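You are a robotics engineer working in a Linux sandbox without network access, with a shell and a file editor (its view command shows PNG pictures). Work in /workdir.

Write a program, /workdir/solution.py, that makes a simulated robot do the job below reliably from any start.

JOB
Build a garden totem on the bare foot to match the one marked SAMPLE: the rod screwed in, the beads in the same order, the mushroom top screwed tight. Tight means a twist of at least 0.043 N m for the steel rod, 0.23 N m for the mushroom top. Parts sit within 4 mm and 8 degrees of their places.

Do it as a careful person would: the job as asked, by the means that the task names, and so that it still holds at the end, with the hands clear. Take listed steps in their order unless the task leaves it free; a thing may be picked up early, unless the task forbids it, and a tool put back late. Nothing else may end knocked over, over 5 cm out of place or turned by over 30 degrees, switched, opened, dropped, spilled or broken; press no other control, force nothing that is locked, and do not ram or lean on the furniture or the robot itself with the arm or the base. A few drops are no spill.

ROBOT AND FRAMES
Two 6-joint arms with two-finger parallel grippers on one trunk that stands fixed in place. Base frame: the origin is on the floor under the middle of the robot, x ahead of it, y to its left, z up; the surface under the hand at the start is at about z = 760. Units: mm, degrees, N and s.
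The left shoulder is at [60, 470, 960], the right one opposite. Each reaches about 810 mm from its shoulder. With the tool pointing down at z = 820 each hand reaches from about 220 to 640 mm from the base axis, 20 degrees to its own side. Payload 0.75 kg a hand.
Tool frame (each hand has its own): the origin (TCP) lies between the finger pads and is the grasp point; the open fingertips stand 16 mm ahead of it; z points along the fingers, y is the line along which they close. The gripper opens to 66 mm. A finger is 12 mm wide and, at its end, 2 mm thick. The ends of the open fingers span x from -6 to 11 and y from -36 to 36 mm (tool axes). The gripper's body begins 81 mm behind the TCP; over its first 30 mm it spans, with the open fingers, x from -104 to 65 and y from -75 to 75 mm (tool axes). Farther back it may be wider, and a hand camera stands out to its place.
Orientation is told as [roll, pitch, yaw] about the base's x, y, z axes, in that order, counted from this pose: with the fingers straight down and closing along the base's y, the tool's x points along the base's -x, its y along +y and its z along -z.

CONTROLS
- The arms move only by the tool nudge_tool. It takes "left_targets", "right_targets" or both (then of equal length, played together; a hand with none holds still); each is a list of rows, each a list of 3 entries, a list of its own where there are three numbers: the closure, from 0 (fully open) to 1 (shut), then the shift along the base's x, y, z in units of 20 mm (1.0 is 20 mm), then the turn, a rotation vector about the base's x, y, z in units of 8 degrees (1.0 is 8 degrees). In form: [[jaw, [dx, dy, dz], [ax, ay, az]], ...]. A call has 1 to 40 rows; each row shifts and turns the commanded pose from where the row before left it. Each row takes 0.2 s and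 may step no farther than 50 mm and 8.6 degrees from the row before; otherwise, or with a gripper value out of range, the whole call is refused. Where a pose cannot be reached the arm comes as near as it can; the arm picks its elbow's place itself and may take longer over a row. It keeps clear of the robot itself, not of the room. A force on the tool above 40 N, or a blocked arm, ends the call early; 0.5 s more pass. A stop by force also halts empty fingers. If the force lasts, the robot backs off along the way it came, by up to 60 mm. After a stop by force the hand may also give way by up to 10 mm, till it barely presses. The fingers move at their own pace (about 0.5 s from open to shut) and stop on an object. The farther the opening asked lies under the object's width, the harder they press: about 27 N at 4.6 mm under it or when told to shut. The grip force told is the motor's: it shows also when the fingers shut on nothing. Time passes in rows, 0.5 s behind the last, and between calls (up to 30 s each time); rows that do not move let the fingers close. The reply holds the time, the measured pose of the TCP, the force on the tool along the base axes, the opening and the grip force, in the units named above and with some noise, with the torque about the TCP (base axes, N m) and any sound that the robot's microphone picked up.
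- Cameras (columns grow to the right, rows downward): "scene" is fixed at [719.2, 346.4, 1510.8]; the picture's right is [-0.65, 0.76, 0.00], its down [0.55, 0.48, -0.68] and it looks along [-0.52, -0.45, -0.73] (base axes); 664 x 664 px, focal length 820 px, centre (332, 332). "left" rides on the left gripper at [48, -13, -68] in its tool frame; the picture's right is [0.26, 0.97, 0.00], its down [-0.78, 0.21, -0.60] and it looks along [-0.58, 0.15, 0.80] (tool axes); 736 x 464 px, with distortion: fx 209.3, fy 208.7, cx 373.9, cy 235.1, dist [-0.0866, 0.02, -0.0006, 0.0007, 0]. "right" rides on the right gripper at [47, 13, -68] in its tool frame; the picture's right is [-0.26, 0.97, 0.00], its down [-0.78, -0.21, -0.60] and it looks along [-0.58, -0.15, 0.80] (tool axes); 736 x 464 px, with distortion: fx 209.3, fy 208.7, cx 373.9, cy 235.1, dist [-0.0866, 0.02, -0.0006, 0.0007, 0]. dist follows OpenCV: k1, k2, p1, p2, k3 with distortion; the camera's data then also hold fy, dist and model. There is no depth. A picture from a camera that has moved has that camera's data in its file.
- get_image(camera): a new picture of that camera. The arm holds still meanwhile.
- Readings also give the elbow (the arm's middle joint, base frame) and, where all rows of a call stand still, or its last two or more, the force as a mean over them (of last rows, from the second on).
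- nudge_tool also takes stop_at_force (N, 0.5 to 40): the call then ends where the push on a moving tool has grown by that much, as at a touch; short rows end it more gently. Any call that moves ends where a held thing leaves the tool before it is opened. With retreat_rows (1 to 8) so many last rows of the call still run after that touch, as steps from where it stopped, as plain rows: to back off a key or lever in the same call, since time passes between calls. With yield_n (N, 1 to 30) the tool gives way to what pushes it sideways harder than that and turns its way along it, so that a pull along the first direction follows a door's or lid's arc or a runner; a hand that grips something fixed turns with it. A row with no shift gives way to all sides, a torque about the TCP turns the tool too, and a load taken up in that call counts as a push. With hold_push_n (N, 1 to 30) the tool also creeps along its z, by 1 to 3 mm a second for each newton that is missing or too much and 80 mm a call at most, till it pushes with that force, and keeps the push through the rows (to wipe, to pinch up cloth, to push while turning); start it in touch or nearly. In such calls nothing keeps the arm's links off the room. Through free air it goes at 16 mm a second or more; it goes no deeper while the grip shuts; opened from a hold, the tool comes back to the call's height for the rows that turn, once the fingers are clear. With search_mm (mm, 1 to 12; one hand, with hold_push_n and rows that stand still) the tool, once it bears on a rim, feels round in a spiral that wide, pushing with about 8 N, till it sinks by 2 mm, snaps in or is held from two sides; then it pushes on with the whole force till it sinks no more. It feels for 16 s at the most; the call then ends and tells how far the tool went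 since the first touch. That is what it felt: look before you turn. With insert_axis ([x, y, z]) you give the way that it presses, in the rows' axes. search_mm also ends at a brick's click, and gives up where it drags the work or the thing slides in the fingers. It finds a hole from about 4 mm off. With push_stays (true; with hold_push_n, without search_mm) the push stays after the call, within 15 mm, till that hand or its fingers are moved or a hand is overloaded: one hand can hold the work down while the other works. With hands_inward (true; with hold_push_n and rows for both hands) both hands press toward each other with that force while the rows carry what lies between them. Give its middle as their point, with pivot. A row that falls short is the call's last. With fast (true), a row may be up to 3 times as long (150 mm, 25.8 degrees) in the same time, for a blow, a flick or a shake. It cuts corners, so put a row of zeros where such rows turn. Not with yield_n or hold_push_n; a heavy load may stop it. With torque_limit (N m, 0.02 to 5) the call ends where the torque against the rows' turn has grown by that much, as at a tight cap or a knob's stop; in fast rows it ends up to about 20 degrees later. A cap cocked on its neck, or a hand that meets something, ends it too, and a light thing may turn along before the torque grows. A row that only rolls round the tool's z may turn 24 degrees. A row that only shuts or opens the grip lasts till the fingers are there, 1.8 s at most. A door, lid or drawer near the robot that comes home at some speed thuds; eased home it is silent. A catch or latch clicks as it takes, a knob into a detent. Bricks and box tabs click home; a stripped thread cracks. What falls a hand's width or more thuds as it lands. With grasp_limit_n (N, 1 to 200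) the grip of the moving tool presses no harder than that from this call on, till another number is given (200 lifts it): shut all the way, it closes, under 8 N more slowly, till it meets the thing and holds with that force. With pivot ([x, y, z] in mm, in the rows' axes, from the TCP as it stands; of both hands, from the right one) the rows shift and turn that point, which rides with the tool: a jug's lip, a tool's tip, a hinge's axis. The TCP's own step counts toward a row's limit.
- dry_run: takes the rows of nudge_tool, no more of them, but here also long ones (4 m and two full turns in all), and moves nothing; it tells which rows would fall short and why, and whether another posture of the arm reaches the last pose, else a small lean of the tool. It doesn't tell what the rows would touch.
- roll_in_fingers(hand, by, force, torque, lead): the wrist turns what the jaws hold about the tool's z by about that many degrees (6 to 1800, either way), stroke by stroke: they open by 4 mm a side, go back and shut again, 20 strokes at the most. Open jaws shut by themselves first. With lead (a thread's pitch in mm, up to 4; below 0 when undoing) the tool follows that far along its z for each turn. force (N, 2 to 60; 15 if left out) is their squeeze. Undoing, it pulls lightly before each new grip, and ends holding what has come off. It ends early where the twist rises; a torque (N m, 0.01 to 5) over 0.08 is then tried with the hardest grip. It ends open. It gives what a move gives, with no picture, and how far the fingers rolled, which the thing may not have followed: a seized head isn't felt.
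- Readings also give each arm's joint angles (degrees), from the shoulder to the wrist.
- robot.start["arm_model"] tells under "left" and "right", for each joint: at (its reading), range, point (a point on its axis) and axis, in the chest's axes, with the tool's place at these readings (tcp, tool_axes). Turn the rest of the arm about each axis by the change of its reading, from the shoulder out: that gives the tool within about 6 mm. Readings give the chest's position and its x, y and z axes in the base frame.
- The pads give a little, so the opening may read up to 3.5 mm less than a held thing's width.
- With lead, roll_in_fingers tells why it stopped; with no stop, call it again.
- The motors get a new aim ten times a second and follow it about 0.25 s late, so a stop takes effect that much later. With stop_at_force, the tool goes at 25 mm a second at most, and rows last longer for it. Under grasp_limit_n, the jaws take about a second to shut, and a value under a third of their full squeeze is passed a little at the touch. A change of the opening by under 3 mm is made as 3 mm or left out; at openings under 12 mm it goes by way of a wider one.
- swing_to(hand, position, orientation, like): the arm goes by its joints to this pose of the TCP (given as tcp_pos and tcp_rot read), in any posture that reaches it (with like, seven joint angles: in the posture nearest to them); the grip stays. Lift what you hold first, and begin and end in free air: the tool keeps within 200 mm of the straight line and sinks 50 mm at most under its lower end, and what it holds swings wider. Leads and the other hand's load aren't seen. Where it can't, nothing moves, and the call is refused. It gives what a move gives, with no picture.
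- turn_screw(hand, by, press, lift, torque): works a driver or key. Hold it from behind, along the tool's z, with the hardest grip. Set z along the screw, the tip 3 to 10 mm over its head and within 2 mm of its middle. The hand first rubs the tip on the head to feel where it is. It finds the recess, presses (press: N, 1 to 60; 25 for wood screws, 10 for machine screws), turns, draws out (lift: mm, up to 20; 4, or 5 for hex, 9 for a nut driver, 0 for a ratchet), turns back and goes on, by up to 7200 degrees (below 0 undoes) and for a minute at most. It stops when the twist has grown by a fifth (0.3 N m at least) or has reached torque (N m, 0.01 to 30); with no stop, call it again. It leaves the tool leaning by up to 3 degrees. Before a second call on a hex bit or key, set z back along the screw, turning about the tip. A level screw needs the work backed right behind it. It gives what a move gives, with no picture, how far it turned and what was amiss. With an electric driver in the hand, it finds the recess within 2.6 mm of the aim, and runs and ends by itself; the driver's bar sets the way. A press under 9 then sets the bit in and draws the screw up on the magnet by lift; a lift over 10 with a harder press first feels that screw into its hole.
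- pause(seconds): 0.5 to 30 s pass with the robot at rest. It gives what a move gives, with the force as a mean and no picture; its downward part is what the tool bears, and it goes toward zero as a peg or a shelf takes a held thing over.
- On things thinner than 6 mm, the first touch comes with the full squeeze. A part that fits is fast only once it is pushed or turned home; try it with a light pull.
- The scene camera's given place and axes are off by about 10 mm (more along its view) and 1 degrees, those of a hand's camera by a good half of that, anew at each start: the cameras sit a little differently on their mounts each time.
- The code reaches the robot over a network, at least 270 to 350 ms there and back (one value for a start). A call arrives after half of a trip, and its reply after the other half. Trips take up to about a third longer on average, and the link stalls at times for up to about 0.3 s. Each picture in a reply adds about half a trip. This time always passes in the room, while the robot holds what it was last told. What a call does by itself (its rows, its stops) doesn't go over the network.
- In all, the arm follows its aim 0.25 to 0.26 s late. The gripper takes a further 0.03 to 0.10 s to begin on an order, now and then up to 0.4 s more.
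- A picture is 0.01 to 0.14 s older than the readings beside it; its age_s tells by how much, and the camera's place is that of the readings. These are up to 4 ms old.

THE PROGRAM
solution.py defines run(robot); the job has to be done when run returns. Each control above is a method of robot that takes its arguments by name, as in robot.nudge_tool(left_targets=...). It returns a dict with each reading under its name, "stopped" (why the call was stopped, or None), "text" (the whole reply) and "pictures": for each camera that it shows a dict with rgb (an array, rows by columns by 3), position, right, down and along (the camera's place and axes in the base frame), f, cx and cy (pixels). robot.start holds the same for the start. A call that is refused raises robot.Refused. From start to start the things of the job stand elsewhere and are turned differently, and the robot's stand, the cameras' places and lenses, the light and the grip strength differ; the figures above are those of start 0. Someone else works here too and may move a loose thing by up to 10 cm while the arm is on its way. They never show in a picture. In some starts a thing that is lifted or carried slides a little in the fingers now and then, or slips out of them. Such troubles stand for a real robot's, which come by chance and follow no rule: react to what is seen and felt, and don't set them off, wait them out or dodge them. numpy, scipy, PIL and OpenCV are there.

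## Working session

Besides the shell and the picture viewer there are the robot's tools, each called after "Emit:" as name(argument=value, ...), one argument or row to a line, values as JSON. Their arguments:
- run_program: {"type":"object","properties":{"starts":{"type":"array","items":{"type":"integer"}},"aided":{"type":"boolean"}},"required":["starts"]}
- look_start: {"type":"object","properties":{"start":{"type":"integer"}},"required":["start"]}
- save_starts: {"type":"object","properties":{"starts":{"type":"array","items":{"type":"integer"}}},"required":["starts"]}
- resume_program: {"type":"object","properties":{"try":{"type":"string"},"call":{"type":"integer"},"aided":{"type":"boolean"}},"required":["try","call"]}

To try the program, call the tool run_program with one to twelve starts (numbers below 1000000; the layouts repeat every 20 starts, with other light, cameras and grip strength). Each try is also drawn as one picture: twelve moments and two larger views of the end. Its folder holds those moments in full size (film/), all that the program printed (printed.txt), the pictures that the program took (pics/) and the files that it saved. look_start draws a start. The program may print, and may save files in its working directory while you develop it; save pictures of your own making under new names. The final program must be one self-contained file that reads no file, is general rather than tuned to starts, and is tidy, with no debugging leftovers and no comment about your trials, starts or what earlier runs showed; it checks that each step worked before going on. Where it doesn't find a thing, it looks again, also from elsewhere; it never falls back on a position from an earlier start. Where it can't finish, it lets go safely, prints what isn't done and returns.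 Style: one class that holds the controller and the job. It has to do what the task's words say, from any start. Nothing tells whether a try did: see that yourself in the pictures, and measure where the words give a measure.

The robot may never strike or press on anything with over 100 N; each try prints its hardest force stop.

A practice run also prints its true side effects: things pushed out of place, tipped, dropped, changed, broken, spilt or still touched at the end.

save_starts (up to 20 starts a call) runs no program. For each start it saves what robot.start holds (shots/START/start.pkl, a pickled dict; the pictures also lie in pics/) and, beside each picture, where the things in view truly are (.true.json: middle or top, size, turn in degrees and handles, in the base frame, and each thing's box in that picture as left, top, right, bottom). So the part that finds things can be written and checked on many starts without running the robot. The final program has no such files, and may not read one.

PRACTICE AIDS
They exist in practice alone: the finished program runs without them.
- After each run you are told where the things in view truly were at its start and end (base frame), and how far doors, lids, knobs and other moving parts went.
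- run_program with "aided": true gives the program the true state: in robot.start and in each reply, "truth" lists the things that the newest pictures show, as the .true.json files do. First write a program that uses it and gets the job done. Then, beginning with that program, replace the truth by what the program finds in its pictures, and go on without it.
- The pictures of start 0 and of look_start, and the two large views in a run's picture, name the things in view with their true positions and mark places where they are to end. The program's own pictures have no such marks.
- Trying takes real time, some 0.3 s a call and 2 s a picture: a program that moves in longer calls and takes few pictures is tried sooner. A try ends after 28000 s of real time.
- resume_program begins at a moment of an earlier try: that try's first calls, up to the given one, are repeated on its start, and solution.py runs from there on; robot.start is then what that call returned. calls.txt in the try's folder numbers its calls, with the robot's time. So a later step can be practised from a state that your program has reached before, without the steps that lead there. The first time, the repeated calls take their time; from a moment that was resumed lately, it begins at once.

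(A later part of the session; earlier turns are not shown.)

View /workdir/pics/m0.png

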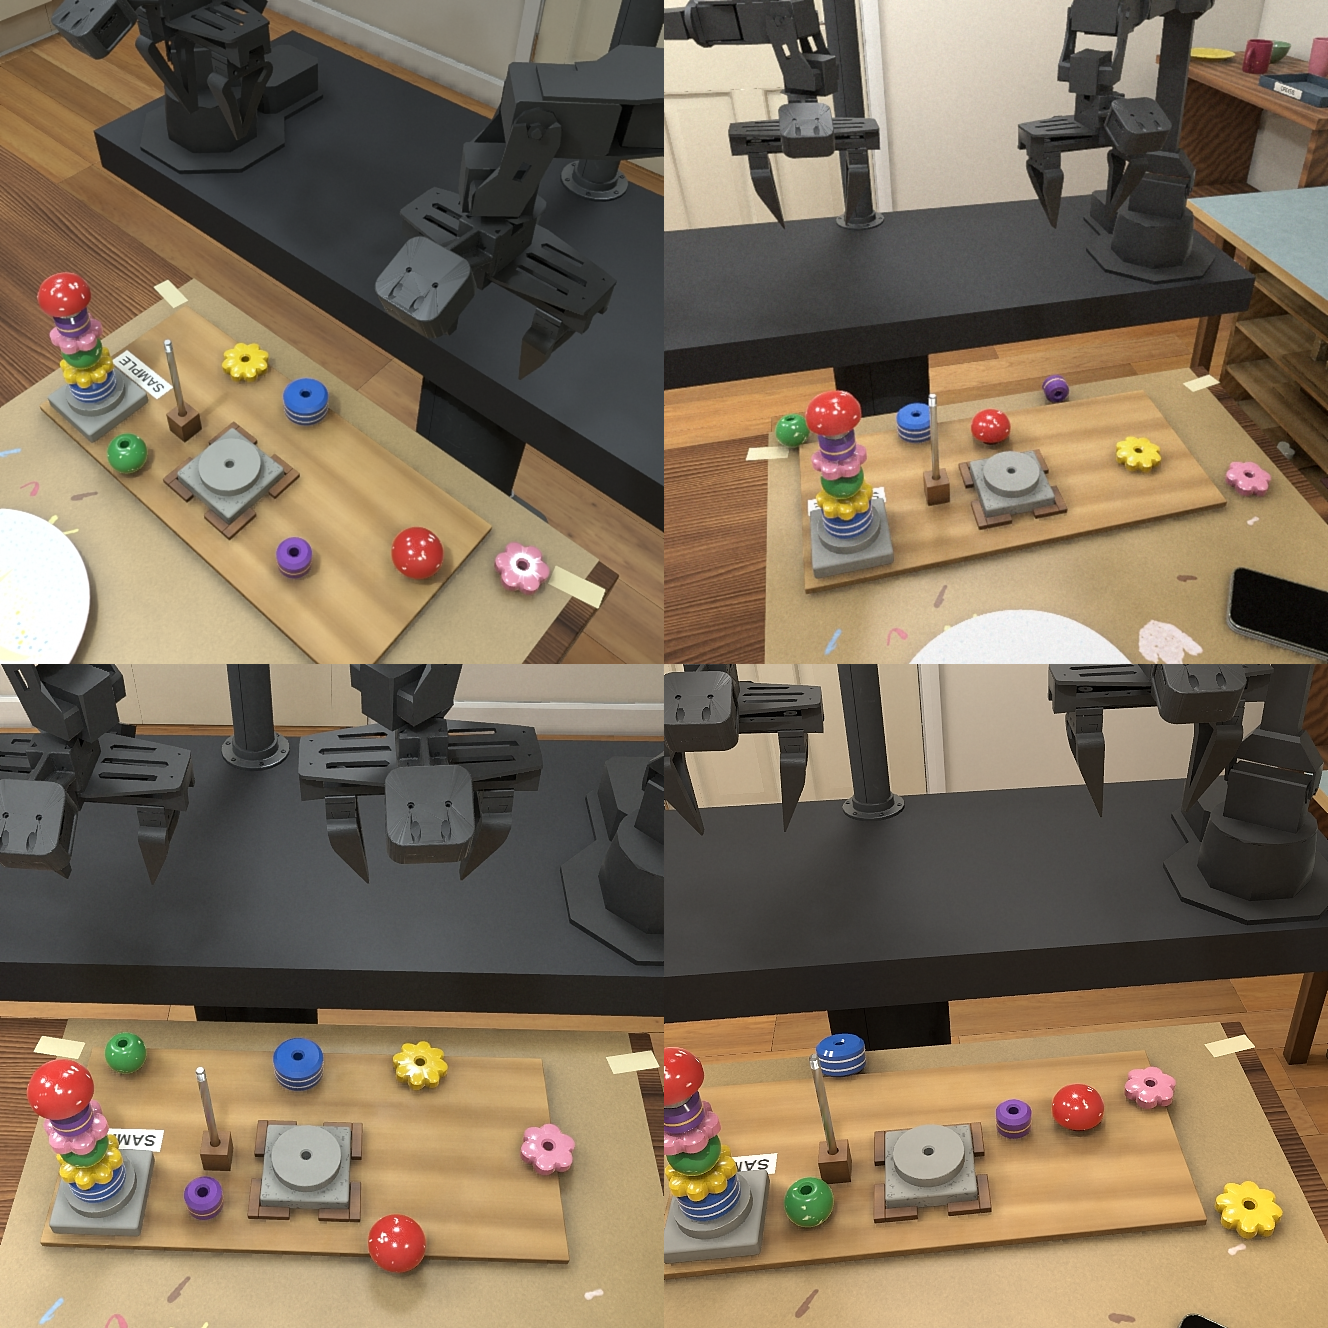

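View /workdir/pics/m1.png

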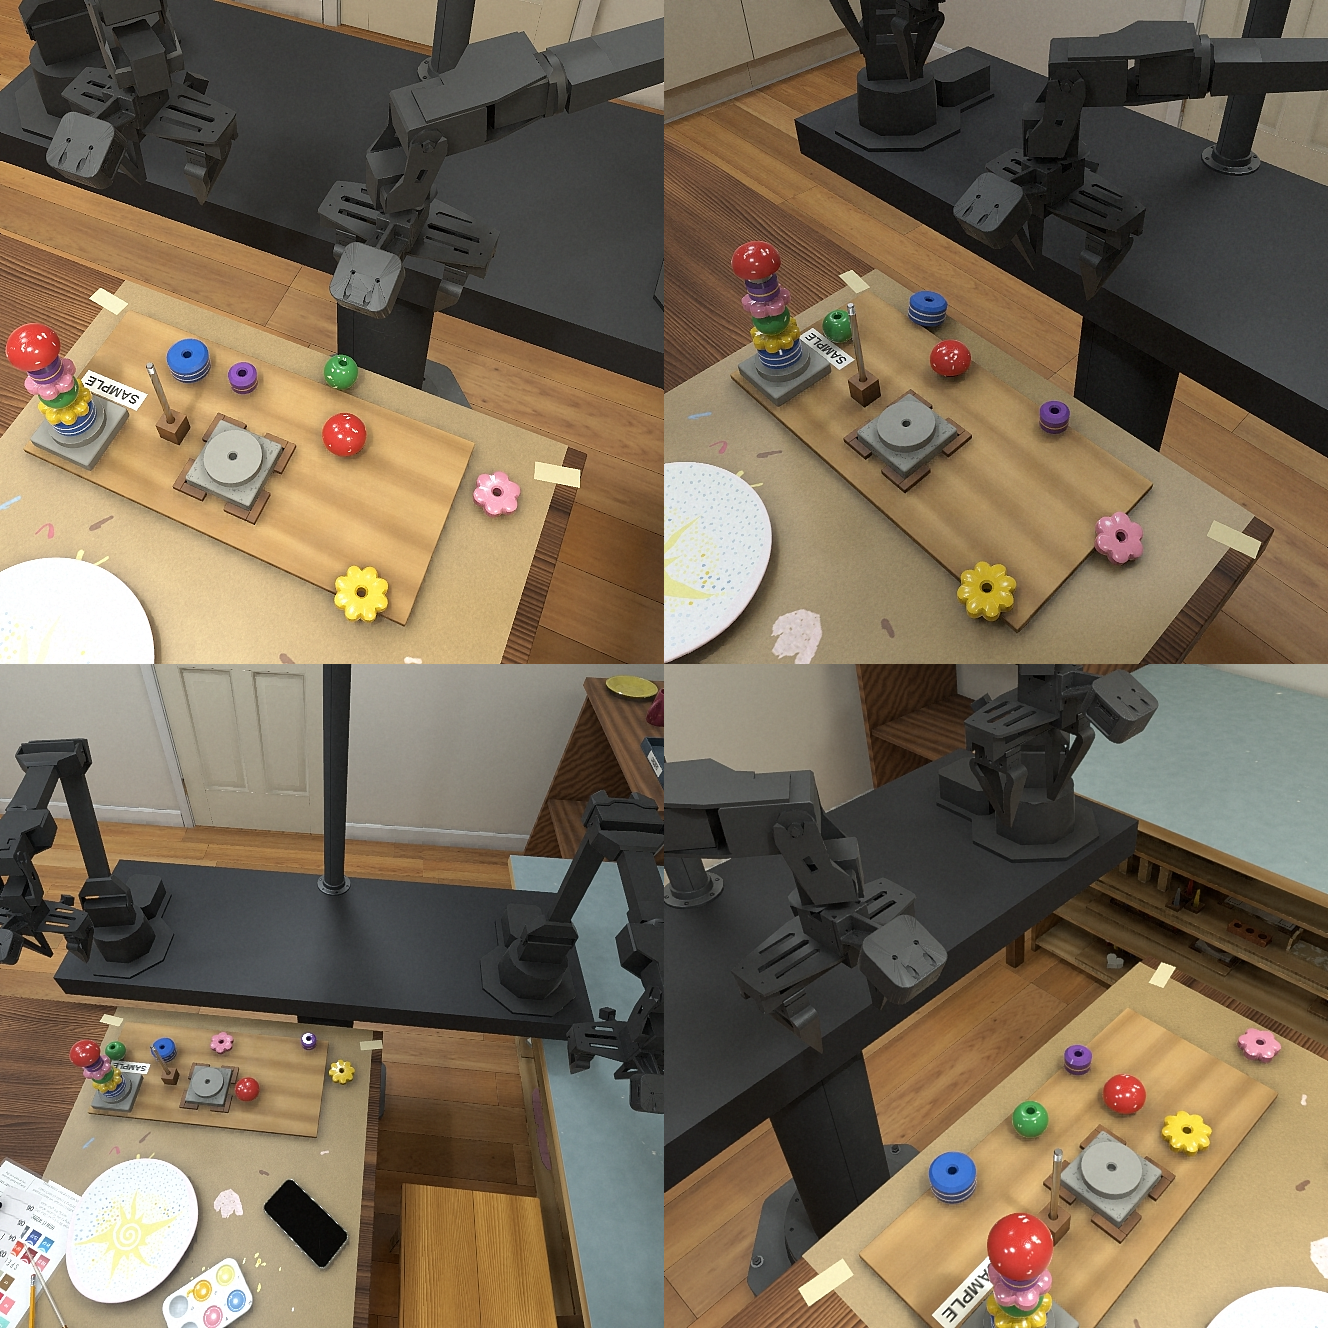

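View /workdir/pics/m2.png

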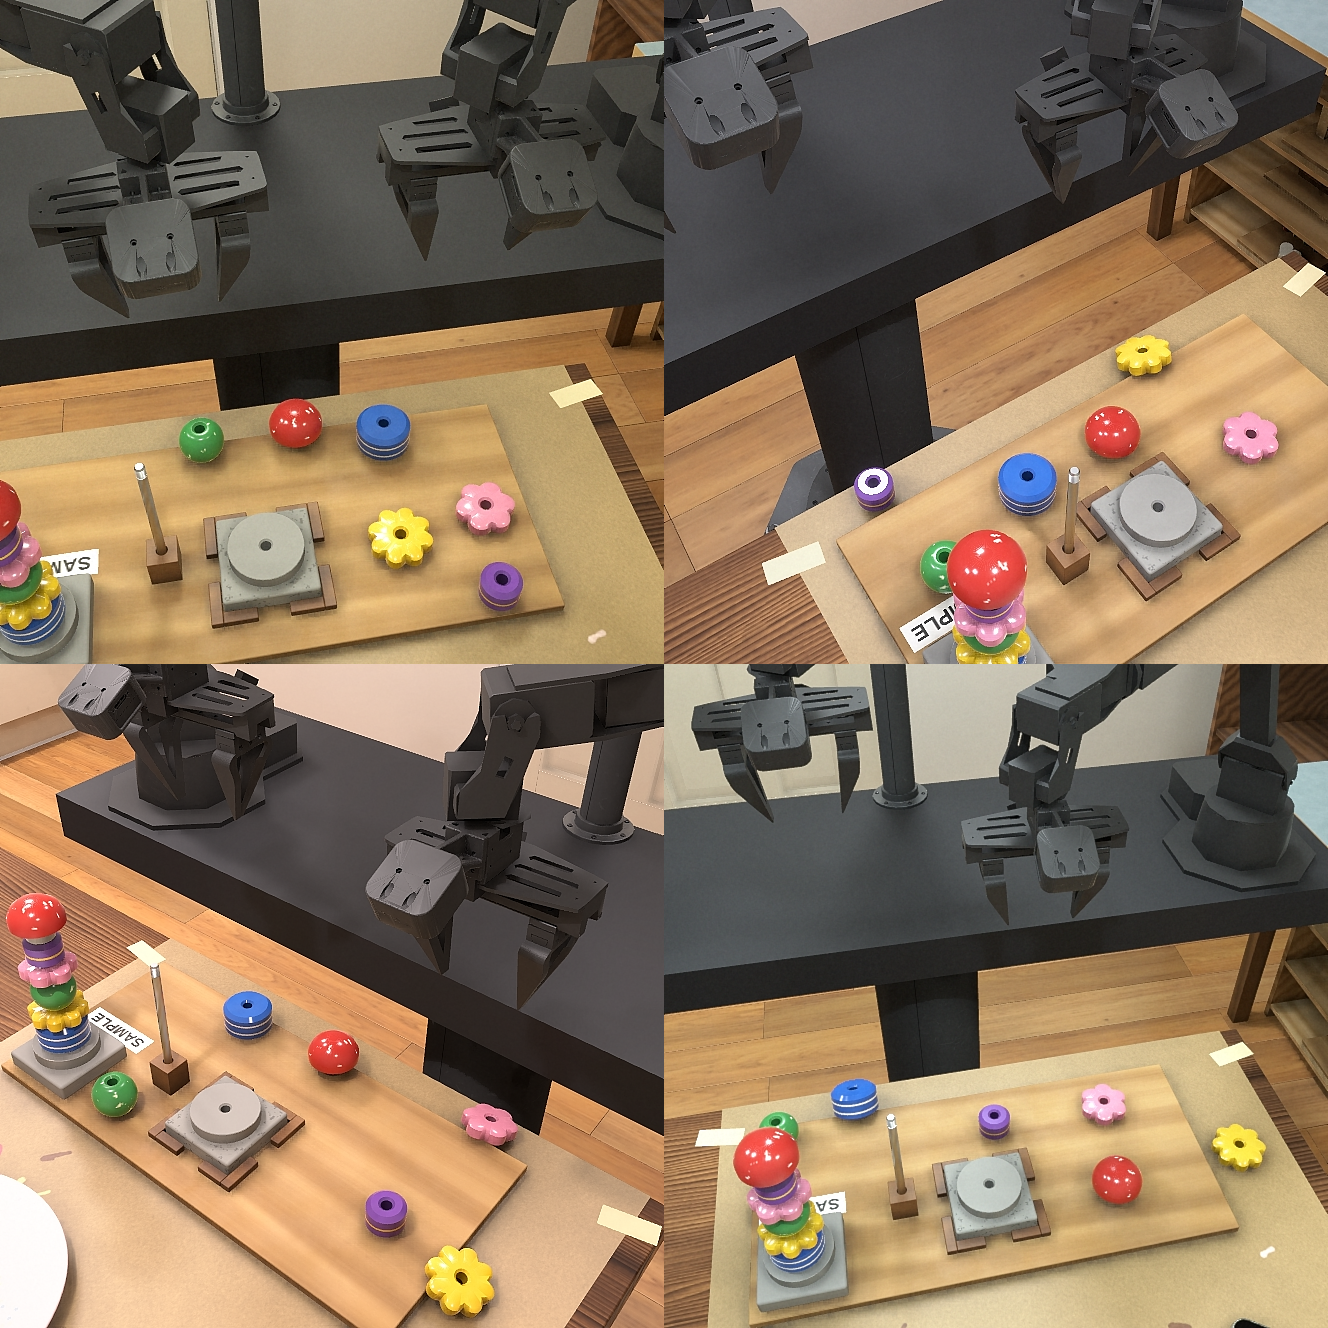

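View /workdir/pics/m3.png

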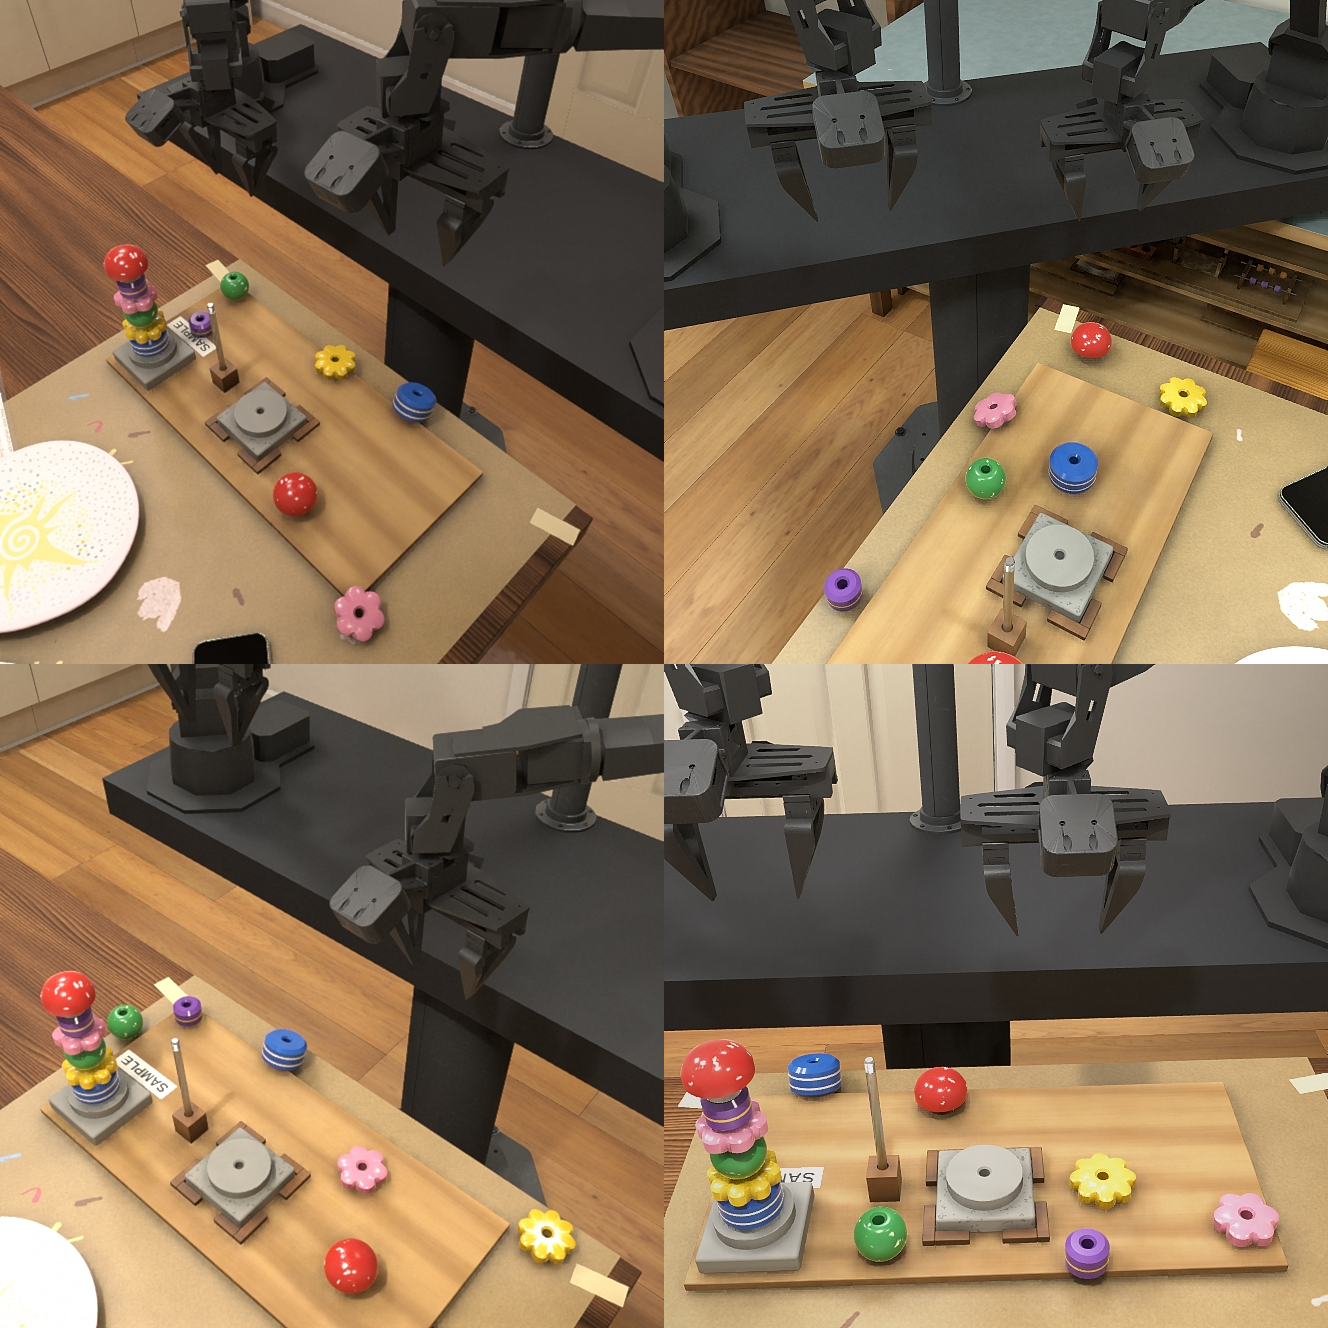

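View /workdir/pics/m4.png

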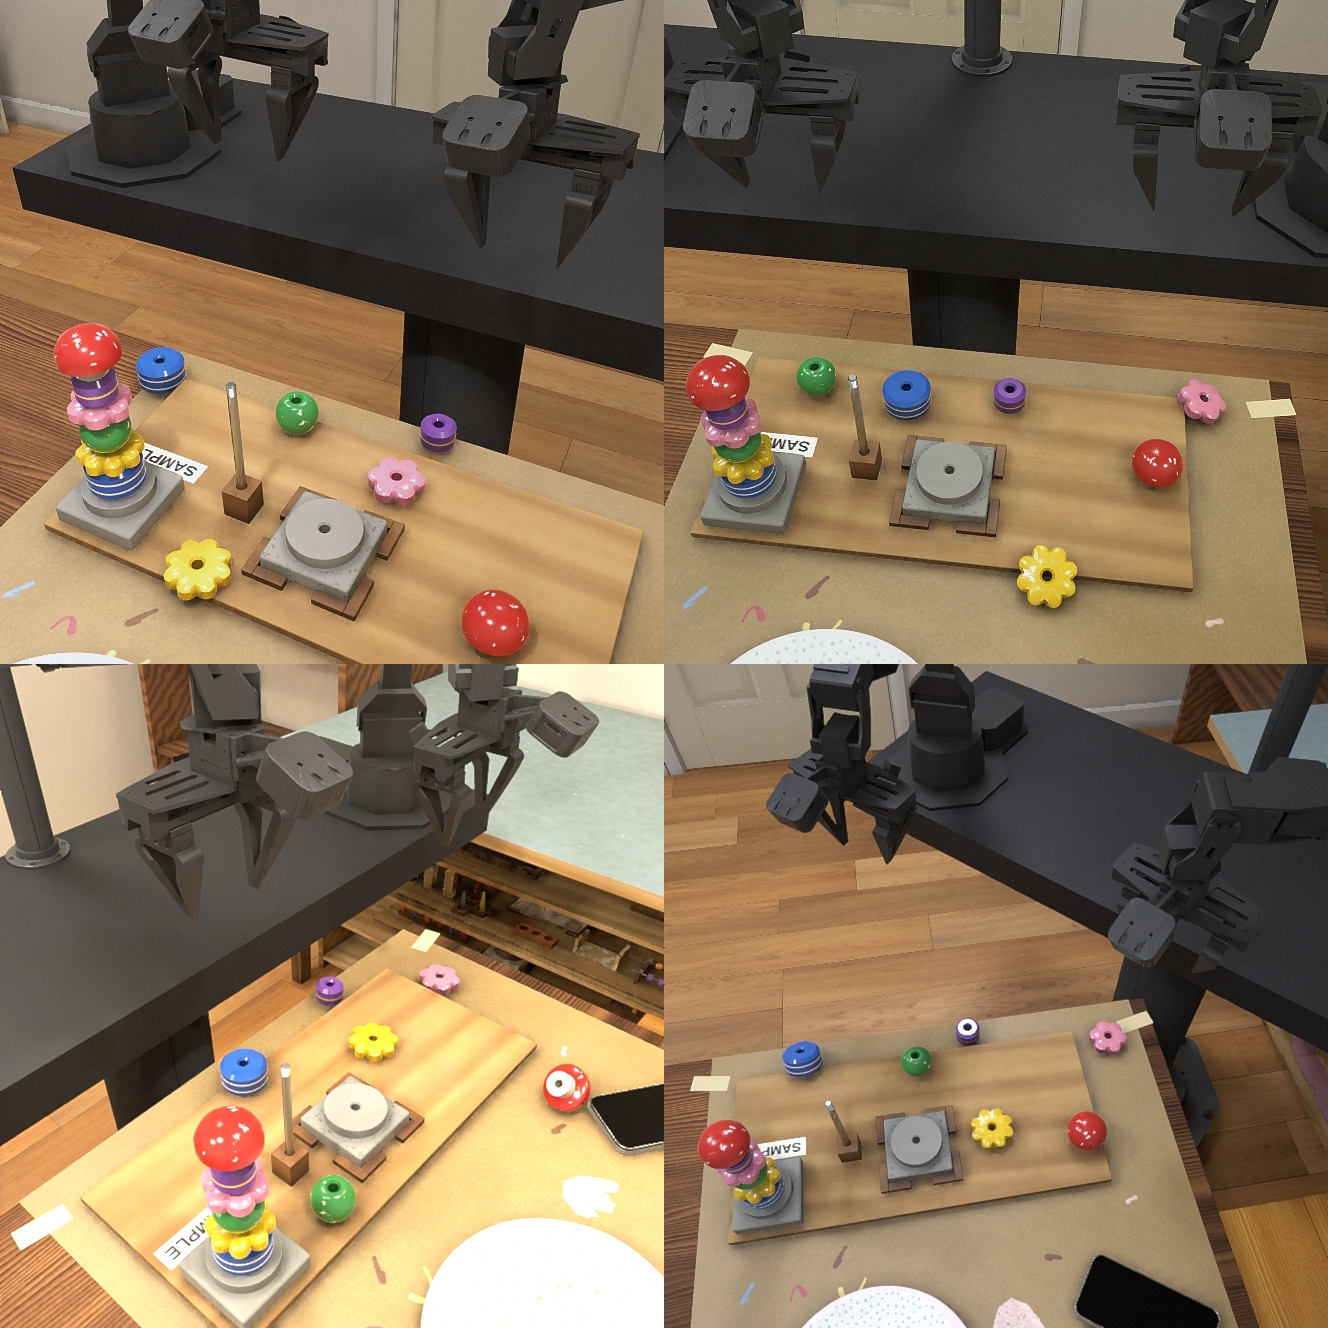

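```bash
cd /workdir; python3 -c "
import pickle, numpy as np
for s in range(20):
    d=pickle.load(open(f'shots/{s}/start.pkl','rb'))
    p=d['pictures']
    print(s,d['chest position'],d['left_tcp_pos'],d['right_tcp_pos'],d['left_tcp_rot'],d['arm_model']['left']['point'][1],p['scene']['position'],p['scene']['f'],p['scene']['rgb'].shape,p['left']['f'],p['right']['f'],p['left']['rgb'].shape, p['left']['cx'],p['left']['dist'])
"
python3 -c "
from PIL import Image
im=Image.new('RGB',(1472,1392))
for i,s in enumerate([6,13,18]):
    im.paste(Image.open(f'/workdir/shots/{s}/pics/000_left.png'),(0,i*464))
    im.paste(Image.open(f'/workdir/shots/{s}/pics/000_right.png'),(736,i*464))
im.save(f'/workdir/pics/h.png')
"; ls runs runs/*
```

```text
0 [-0.1, 0.2, 960.0] [318.0, 154.1, 1047.3] [310.9, -168.1, 1109.8] [0.7, 0.6, -0.2] [60.0, 470.0, 0.0] [ 719.2  346.4 1510.8] 819.6 (664, 664, 3) 209.3 209.3 (464, 736, 3) 373.9 [-0.0866  0.02   -0.0006  0.0007  0.    ]
1 [-0.1, -0.1, 960.1] [361.3, 210.1, 1058.8] [277.6, -78.1, 1051.4] [0.6, 0.7, -0.1] [60.0, 470.0, 0.0] [1021.9  -77.4 1348.1] 681.4 (664, 664, 3) 209.3 209.3 (464, 736, 3) 373.9 [-0.0866  0.02   -0.0006  0.0007  0.    ]
2 [-0.1, -0.1, 960.1] [305.3, 179.1, 1093.9] [285.4, -43.7, 1065.5] [0.7, 0.5, -0.1] [60.0, 470.0, 0.0] [ 790.7  147.  1524.8] 895.6 (664, 664, 3) 209.3 209.3 (464, 736, 3) 373.9 [-0.0866  0.02   -0.0006  0.0007  0.    ]
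3 [-0.0, 0.0, 959.9] [344.1, 238.0, 1091.2] [276.5, -80.0, 1066.2] [0.6, 0.5, -0.1] [60.0, 470.0, 0.0] [ 932.7   58.9 1378.9] 838.5 (664, 664, 3) 209.3 209.3 (464, 736, 3) 373.9 [-0.0866  0.02   -0.0006  0.0007  0.    ]
4 [0.1, -0.1, 960.1] [328.5, 127.9, 987.1] [334.6, -110.5, 1039.3] [0.6, 0.6, -0.1] [60.0, 470.0, 0.0] [ 760.7  251.7 1535.7] 754.0 (664, 664, 3) 209.3 209.3 (464, 736, 3) 373.9 [-0.0866  0.02   -0.0006  0.0007  0.    ]
5 [0.0, 0.2, 960.0] [340.6, 90.4, 986.7] [302.5, -182.2, 1103.8] [0.7, 0.6, -0.2] [60.0, 470.0, 0.0] [ 778.8  425.8 1430.6] 745.0 (664, 664, 3) 209.3 209.3 (464, 736, 3) 373.9 [-0.0866  0.02   -0.0006  0.0007  0.    ]
6 [0.0, 0.3, 960.0] [395.3, 470.1, 1035.2] [276.5, -425.6, 1056.7] [-0.1, 0.8, 0.2] [60.0, 470.0, 0.0] [ 773.2   91.  1698.8] 476.1 (664, 664, 3) 209.3 209.3 (464, 736, 3) 373.9 [-0.0866  0.02   -0.0006  0.0007  0.    ]
7 [-0.0, -0.1, 959.9] [314.2, 161.0, 1105.6] [334.9, -109.6, 1013.5] [0.6, 0.5, -0.1] [60.0, 470.0, 0.0] [ 725.1 -335.1 1448.3] 710.0 (664, 664, 3) 209.3 209.3 (464, 736, 3) 373.9 [-0.0866  0.02   -0.0006  0.0007  0.    ]
8 [-0.0, -0.0, 960.1] [326.9, 132.2, 1014.5] [338.8, -97.1, 1007.4] [0.7, 0.6, -0.2] [60.0, 470.0, 0.0] [ 825.4  -45.4 1433.9] 885.8 (664, 664, 3) 209.3 209.3 (464, 736, 3) 373.9 [-0.0866  0.02   -0.0006  0.0007  0.    ]
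9 [-0.1, -0.0, 959.9] [331.0, 120.7, 987.3] [306.0, -176.7, 1089.6] [0.6, 0.5, -0.1] [60.0, 470.0, 0.0] [ 776.7 -276.7 1455. ] 909.0 (664, 664, 3) 209.3 209.3 (464, 736, 3) 373.9 [-0.0866  0.02   -0.0006  0.0007  0.    ]
10 [0.0, 0.0, 960.0] [327.2, 131.6, 986.8] [315.7, -157.9, 1028.3] [0.7, 0.7, -0.1] [60.0, 470.0, 0.0] [ 809.9  372.  1395. ] 888.7 (664, 664, 3) 209.3 209.3 (464, 736, 3) 373.9 [-0.0866  0.02   -0.0006  0.0007  0.    ]
11 [0.0, -0.0, 960.0] [340.9, 90.2, 986.5] [261.1, -124.0, 1081.5] [0.8, 0.5, -0.2] [60.0, 470.0, 0.0] [ 946.   -85.5 1440.6] 763.6 (664, 664, 3) 209.3 209.3 (464, 736, 3) 373.9 [-0.0866  0.02   -0.0006  0.0007  0.    ]
12 [0.1, 0.0, 960.1] [355.8, 219.3, 1071.0] [341.2, -85.7, 985.8] [0.5, 0.6, -0.1] [60.0, 470.0, 0.0] [ 765.3  534.1 1482.8] 699.5 (664, 664, 3) 209.3 209.3 (464, 736, 3) 373.9 [-0.0866  0.02   -0.0006  0.0007  0.    ]
13 [-0.0, -0.0, 960.1] [348.3, 50.2, 985.5] [356.3, -217.4, 1043.5] [0.9, 0.6, -0.3] [60.0, 470.0, 0.0] [ 968.1 -249.3 1470.7] 776.3 (664, 664, 3) 209.3 209.3 (464, 736, 3) 373.9 [-0.0866  0.02   -0.0006  0.0007  0.    ]
14 [0.0, 0.1, 960.0] [327.6, 131.0, 987.0] [301.8, -183.8, 1110.9] [0.7, 0.6, -0.2] [60.0, 470.0, 0.0] [ 807.2  423.2 1485.5] 814.5 (664, 664, 3) 209.3 209.3 (464, 736, 3) 373.9 [-0.0866  0.02   -0.0006  0.0007  0.    ]
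15 [-0.0, -0.0, 960.1] [333.6, 114.2, 986.4] [328.9, -126.7, 1023.3] [0.8, 0.6, -0.2] [60.0, 470.0, 0.0] [ 936.    59.3 1331. ] 894.8 (664, 664, 3) 209.3 209.3 (464, 736, 3) 373.9 [-0.0866  0.02   -0.0006  0.0007  0.    ]
16 [-0.0, 0.1, 960.1] [325.7, 136.0, 986.9] [330.6, -122.0, 1032.7] [0.7, 0.5, -0.2] [60.0, 470.0, 0.0] [ 939.8  283.2 1335.1] 850.3 (664, 664, 3) 209.3 209.3 (464, 736, 3) 373.9 [-0.0866  0.02   -0.0006  0.0007  0.    ]
17 [-0.0, 0.1, 960.0] [335.3, 249.7, 1043.2] [331.0, -120.6, 1020.7] [0.6, 0.6, -0.1] [60.0, 470.0, 0.0] [ 917.   137.  1494.3] 852.3 (664, 664, 3) 209.3 209.3 (464, 736, 3) 373.9 [-0.0866  0.02   -0.0006  0.0007  0.    ]
18 [-0.0, 0.1, 959.9] [376.1, 180.2, 1013.3] [333.3, -114.3, 1045.3] [0.6, 0.6, -0.3] [60.0, 470.0, 0.0] [ 725.6 -446.  1360.6] 746.4 (664, 664, 3) 209.3 209.3 (464, 736, 3) 373.9 [-0.0866  0.02   -0.0006  0.0007  0.    ]
19 [-0.1, -0.1, 959.8] [346.0, 66.7, 1017.1] [412.2, -321.1, 1008.8] [0.8, 0.6, -0.2] [60.0, 470.0, 0.0] [ 812.2  167.7 1569. ] 667.0 (664, 664, 3) 209.3 209.3 (464, 736, 3) 373.9 [-0.0866  0.02   -0.0006  0.0007  0.    ]
runs:
002_start1

runs/002_start1:
pics
```

View /workdir/pics/h.png

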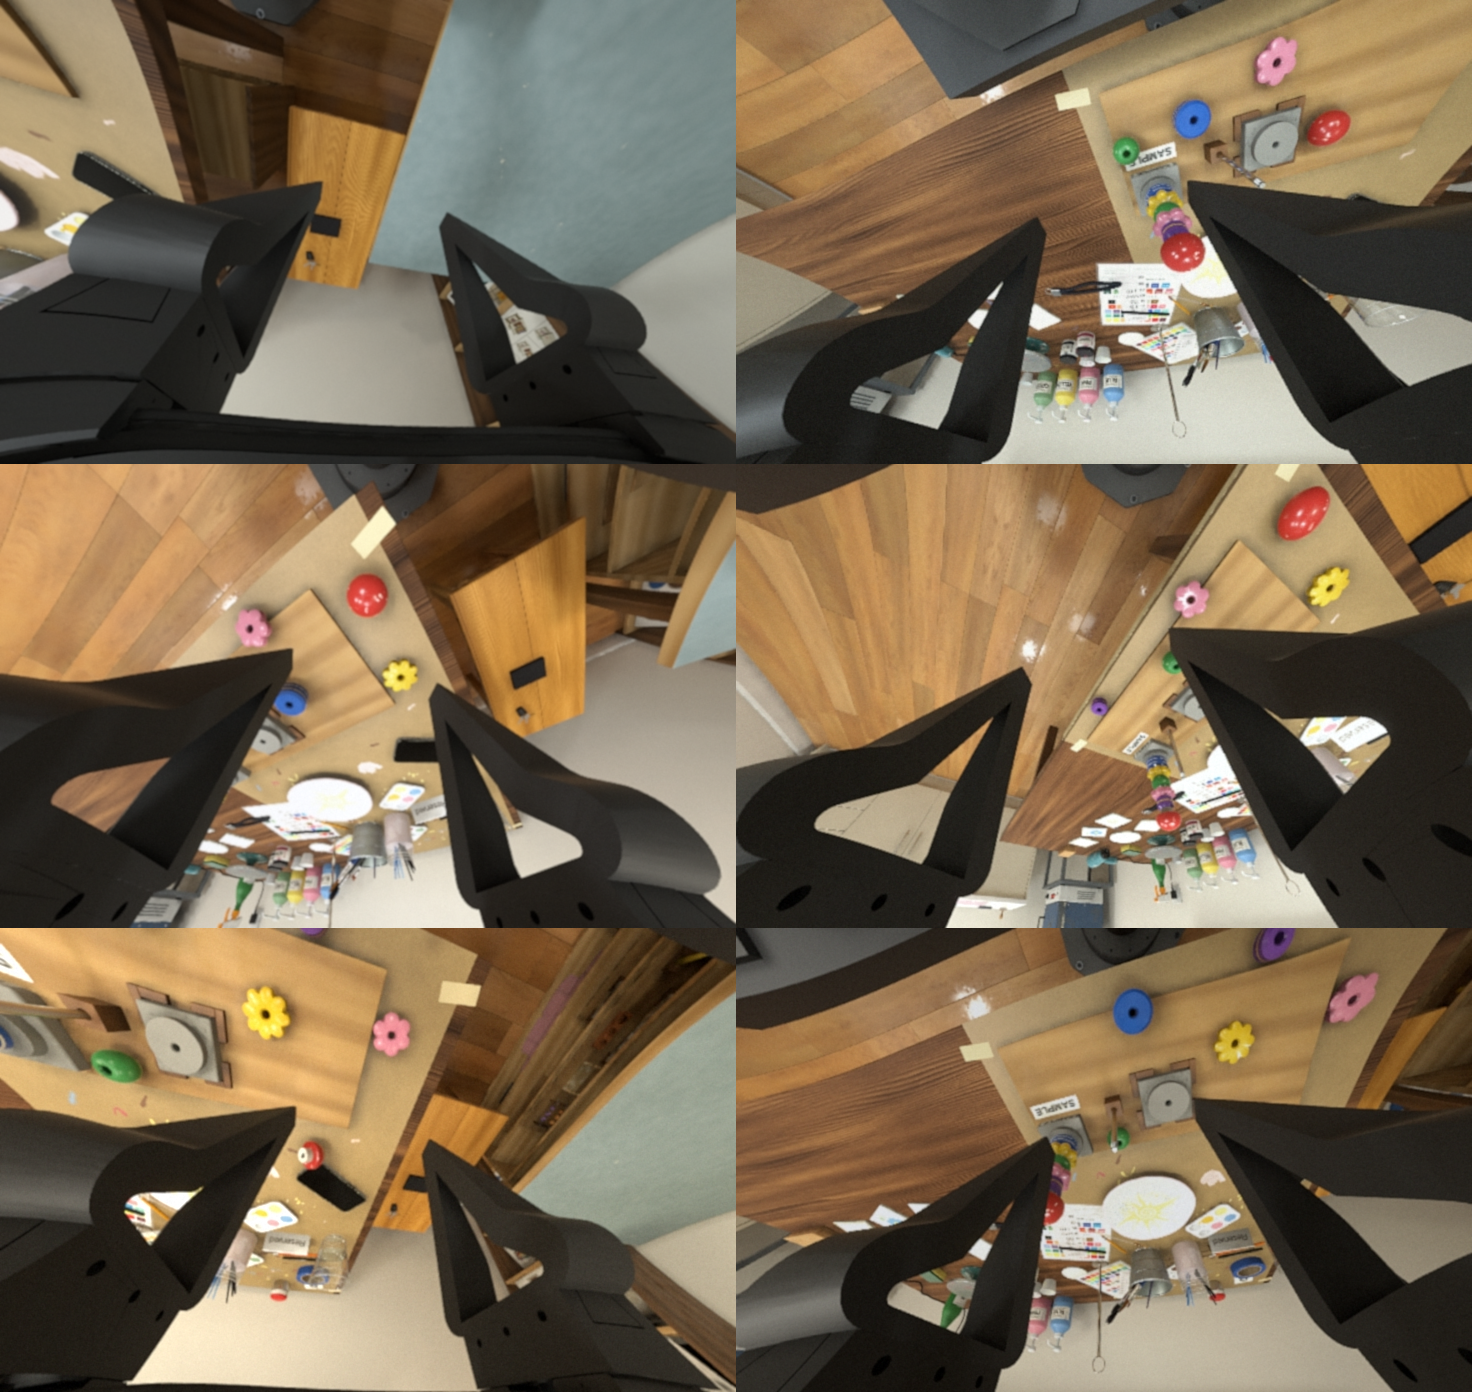

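```bash
cd /workdir; python3 -c "import matplotlib; print(matplotlib.__version__)"; python3 --version; mkdir -p dev; cat > dev/base.py <<'EOF'
import numpy as np, pickle
from scipy.spatial.transform import Rotation as Rot
R0 = np.diag([-1.0, 1.0, -1.0])
def rv(v): return Rot.from_rotvec(v).as_matrix()
def logm(R): return Rot.from_matrix(R).as_rotvec()
def tool_pose(r, h):
    return np.array(r[h + '_tcp_pos'], float), Rot.from_euler('xyz', r[h + '_tcp_rot'], degrees=True).as_matrix() @ R0
def cam_pose(p):
    R = np.array([p['right'], p['down'], p['along']], float).T
    u, _, vt = np.linalg.svd(R)
    return np.array(p['position'], float), u @ vt
def orient(az, tilt, roll=0):
    """tool leaning by tilt toward azimuth az (deg); roll about tool z"""
    return rv([0, 0, np.radians(az)]) @ rv([0, -np.radians(tilt), 0]) @ R0 @ rv([0, 0, np.radians(roll)])
EOF
python3 -c "
import sys; sys.path.insert(0,'dev')
from base import *
np.set_printoptions(precision=2,suppress=True,linewidth=200)
for s in range(20):
    d=pickle.load(open(f'shots/{s}/start.pkl','rb'))
    o=[]
    for h in ('left','right'):
        p,R=tool_pose(d,h); c,Rc=cam_pose(d['pictures'][h])
        o+=[R.T@(c-p),(R.T@Rc)[:,2],(R.T@Rc)[:,0]]
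    print(s,*o, np.degrees(np.linalg.norm(logm(R.T@np.array(d['arm_model']['right']['tool_axes']).T))))
"
```

```text
Python 3.13.15
0 [ 47.36 -13.14 -67.77] [-0.58  0.15  0.8 ] [ 0.26  0.97 -0.  ] [ 47.03  12.13 -68.13] [-0.58 -0.15  0.8 ] [-0.26  0.97 -0.  ] 0.05174074263012082
1 [ 46.7  -12.57 -67.47] [-0.58  0.15  0.8 ] [0.26 0.97 0.  ] [ 48.51  13.44 -66.75] [-0.58 -0.15  0.8 ] [-0.26  0.97  0.  ] 0.04218930863799448
2 [ 47.57 -13.06 -67.65] [-0.58  0.15  0.8 ] [0.25 0.97 0.  ] [ 47.5   12.32 -67.63] [-0.58 -0.15  0.8 ] [-0.26  0.97  0.  ] 0.0632572709815638
3 [ 46.87 -12.87 -67.63] [-0.58  0.15  0.8 ] [0.26 0.97 0.  ] [ 46.72  12.5  -67.68] [-0.58 -0.15  0.8 ] [-0.26  0.97 -0.  ] 0.04319317181101665
4 [ 47.68 -13.38 -67.35] [-0.58  0.15  0.8 ] [ 0.26  0.97 -0.  ] [ 47.15  11.64 -67.64] [-0.58 -0.15  0.8 ] [-0.26  0.97  0.  ] 0.055538844651256886
5 [ 47.86 -13.04 -67.67] [-0.58  0.15  0.8 ] [ 0.25  0.97 -0.  ] [ 47.45  11.65 -68.01] [-0.58 -0.15  0.8 ] [-0.26  0.97 -0.  ] 0.03384413853940657
6 [ 45.78 -12.66 -66.45] [-0.58  0.15  0.8 ] [ 0.26  0.97 -0.  ] [ 46.91  13.2  -67.61] [-0.58 -0.15  0.8 ] [-0.26  0.97 -0.  ] 0.060144955288630536
7 [ 47.27 -12.97 -67.63] [-0.58  0.15  0.8 ] [ 0.26  0.97 -0.  ] [ 46.92  12.71 -67.85] [-0.58 -0.15  0.8 ] [-0.26  0.97  0.  ] 0.042612468821189714
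8 [ 47.66 -11.94 -67.26] [-0.58  0.15  0.8 ] [ 0.25  0.97 -0.  ] [ 48.02  12.5  -67.86] [-0.58 -0.15  0.8 ] [-0.26  0.97 -0.  ] 0.02676732718133898
9 [ 48.27 -12.68 -67.52] [-0.58  0.15  0.8 ] [ 0.26  0.97 -0.  ] [ 48.43  11.96 -67.79] [-0.58 -0.15  0.8 ] [-0.25  0.97  0.  ] 0.04368405469196216
10 [ 48.   -12.06 -67.37] [-0.58  0.15  0.8 ] [0.26 0.97 0.  ] [ 48.35  12.84 -67.84] [-0.58 -0.15  0.8 ] [-0.26  0.97  0.  ] 0.033374100132289225
11 [ 47.74 -12.02 -67.46] [-0.58  0.15  0.8 ] [ 0.26  0.97 -0.  ] [ 48.33  13.05 -68.01] [-0.58 -0.15  0.8 ] [-0.26  0.97 -0.  ] 0.034252741484700484
12 [ 48.08 -12.39 -67.41] [-0.58  0.15  0.8 ] [ 0.26  0.97 -0.  ] [ 48.12  12.09 -67.68] [-0.58 -0.15  0.8 ] [-0.26  0.97 -0.  ] 0.041894301706162596
13 [ 47.54 -13.18 -67.72] [-0.58  0.15  0.8 ] [0.26 0.97 0.  ] [ 47.42  12.02 -67.94] [-0.58 -0.15  0.8 ] [-0.26  0.97  0.  ] 0.06521569690252424
14 [ 47.57 -11.93 -67.96] [-0.58  0.15  0.8 ] [0.26 0.97 0.  ] [ 48.05  12.66 -67.82] [-0.58 -0.15  0.8 ] [-0.26  0.97  0.  ] 0.03873226023618044
15 [ 48.16 -12.72 -67.88] [-0.58  0.15  0.8 ] [0.26 0.97 0.  ] [ 47.45  11.64 -67.54] [-0.58 -0.15  0.8 ] [-0.26  0.97 -0.  ] 0.05652510398560051
16 [ 47.15 -12.34 -67.65] [-0.57  0.15  0.8 ] [ 0.26  0.97 -0.  ] [ 47.24  13.37 -67.61] [-0.58 -0.15  0.8 ] [-0.26  0.97 -0.  ] 0.05425768408525111
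17 [ 47.89 -12.17 -67.73] [-0.58  0.15  0.8 ] [0.26 0.97 0.  ] [ 48.25  12.54 -67.74] [-0.58 -0.15  0.8 ] [-0.26  0.97  0.  ] 0.048994712660237506
18 [ 47.34 -12.04 -67.64] [-0.58  0.15  0.8 ] [0.26 0.97 0.  ] [ 47.76  12.92 -67.79] [-0.58 -0.15  0.8 ] [-0.25  0.97  0.  ] 0.05593943792799736
19 [ 47.26 -12.42 -67.79] [-0.58  0.15  0.8 ] [0.25 0.97 0.  ] [ 47.1   12.73 -67.59] [-0.58 -0.15  0.8 ] [-0.26  0.97  0.  ] 0.04733531266417778Traceback (most recent call last):
  File "<string>", line 1, in <module>
    import matplotlib; print(matplotlib.__version__)
    ^^^^^^^^^^^^^^^^^
ModuleNotFoundError: No module named 'matplotlib'
```

```bash
cd /workdir; cat > dev/probe_lib.py <<'EOF'
import time
class P:
    def __init__(s, robot):
        s.r = robot; s.log = []; s.last = robot.start; s.log.append(('start', {}, robot.start))
        s.cmd = {h: tool_pose(robot.start, h) for h in ('left', 'right')}
        s.jaw = {h: (0.0 if robot.start[h + '_grip_width'] > 60 else 1.0) for h in ('left', 'right')}
    def call(s, name, **kw):
        t0 = time.time()
        r = getattr(s.r, name)(**kw)
        s.log.append((name, dict(kw, cmd={h: (a.copy(), b.copy()) for h, (a, b) in s.cmd.items()}), r))
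        if 'left_tcp_pos' in r: s.last = r
        return r
    def pose(s, h): return tool_pose(s.last, h)
    def show(s, h, tag=''):
        p, R = s.pose(h); r = s.last
        print(len(s.log) - 1, tag, 't', r['t'], 'p', p, 'err', np.round(p - s.cmd[h][0], 1), np.round(np.degrees(logm(R @ s.cmd[h][1].T)), 1), 'F', r[h + '_wrist_force'], 'T', r[h + '_wrist_torque'], 'w', r[h + '_grip_width'], r[h + '_grasp_force'], 'q', r[h + '_joint angles'], r['stopped'] or '', list(r['pictures']))
    def go(s, h, p=None, R=None, jaw=None, step=25, astep=7, hold=2, **kw):
        p0, Ra = s.cmd[h]
        p = p0 if p is None else np.array(p, float); R = Ra if R is None else R
        if jaw is not None: s.jaw[h] = jaw
        d = p - p0; w = np.degrees(logm(R @ Ra.T))
        n = int(max(1, np.ceil(np.linalg.norm(d) / step), np.ceil(np.linalg.norm(w) / astep)))
        rows = [[s.jaw[h], list(d / n / 20), list(w / n / 8)]] * n + [[s.jaw[h], [0, 0, 0], [0, 0, 0]]] * hold
        s.cmd[h] = (p, R)
        for i in range(0, len(rows), 40):
            r = s.call('nudge_tool', **{h + '_targets': rows[i:i + 40]}, **kw)
        s.show(h, 'go')
        return r
    def settle(s, h, p, R, n=2):
        p = np.array(p, float)
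        s.go(h, p + s.cmd[h][0] - s.pose(h)[0], R)
        for i in range(n):
            a, B = s.pose(h)
            s.go(h, s.cmd[h][0] + p - a, R @ B.T @ s.cmd[h][1])
    def pic(s, *cams):
        for c in cams:
            r = s.call('get_image', camera=c)
            print(len(s.log) - 1, 'pic', c)
        return r
    def truth(s, r, *names):
        for t in r.get('truth', []) if isinstance(r.get('truth'), list) else r.get('truth', {}).get('things', []):
            if not names or any(n in t['name'] for n in names): print('    ', t)
    def save(s):
        pickle.dump(s.log, open('log.pkl', 'wb'))
def run(robot):
    s = P(robot)
    try: main(s)
    finally: s.save()
EOF
cat > dev/p1.py <<'EOF'
def main(s):
    print(s.last.keys()); print(s.last['truth'])
    h = 'left'
    r = s.go(h, (320, 200, 1000))
    print(r['text']); print(r.keys())
    r = s.pic('left'); print(r['text']); print(r.keys()); print(r['truth'])
    s.go(h); s.go(h)
    for p, az, tilt in [((375, 100, 1000), 0, 0), ((375, 120, 900), 0, 0), ((375, 120, 900), -45, 0), ((375, 120, 900), -45, 30), ((375, 120, 850), -45, 30), ((375, 120, 850), -90, 30), ((375, 120, 850), 0, 30),
                        ((375, 70, 930), -50, 30), ((375, 70, 930), -50, 60), ((420, 200, 900), -50, 0), ((420, 200, 900), -140, 0),((420, 200, 900), -50, 0)]:
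        s.go(h, p, orient(az, tilt)); s.pic('left', 'scene')
    for j in (0.25, 0.5, 0.75, 0.9, 1.0):
        s.go(h, jaw=j, hold=3); s.pic('left')
    for d in [(1, 0, 0)] * 6 + [(-1, 0, 0)] * 8 + [(0, 1, 0)] * 6 + [(0, -1, 0)] * 8 + [(0, 0, 1)] * 6 + [(0, 0, -1)] * 8:
        s.go(h, s.cmd[h][0] + np.array(d) * 1.5)
EOF
cat dev/base.py dev/probe_lib.py dev/p1.py > solution.py
```

```text
(no output)
```

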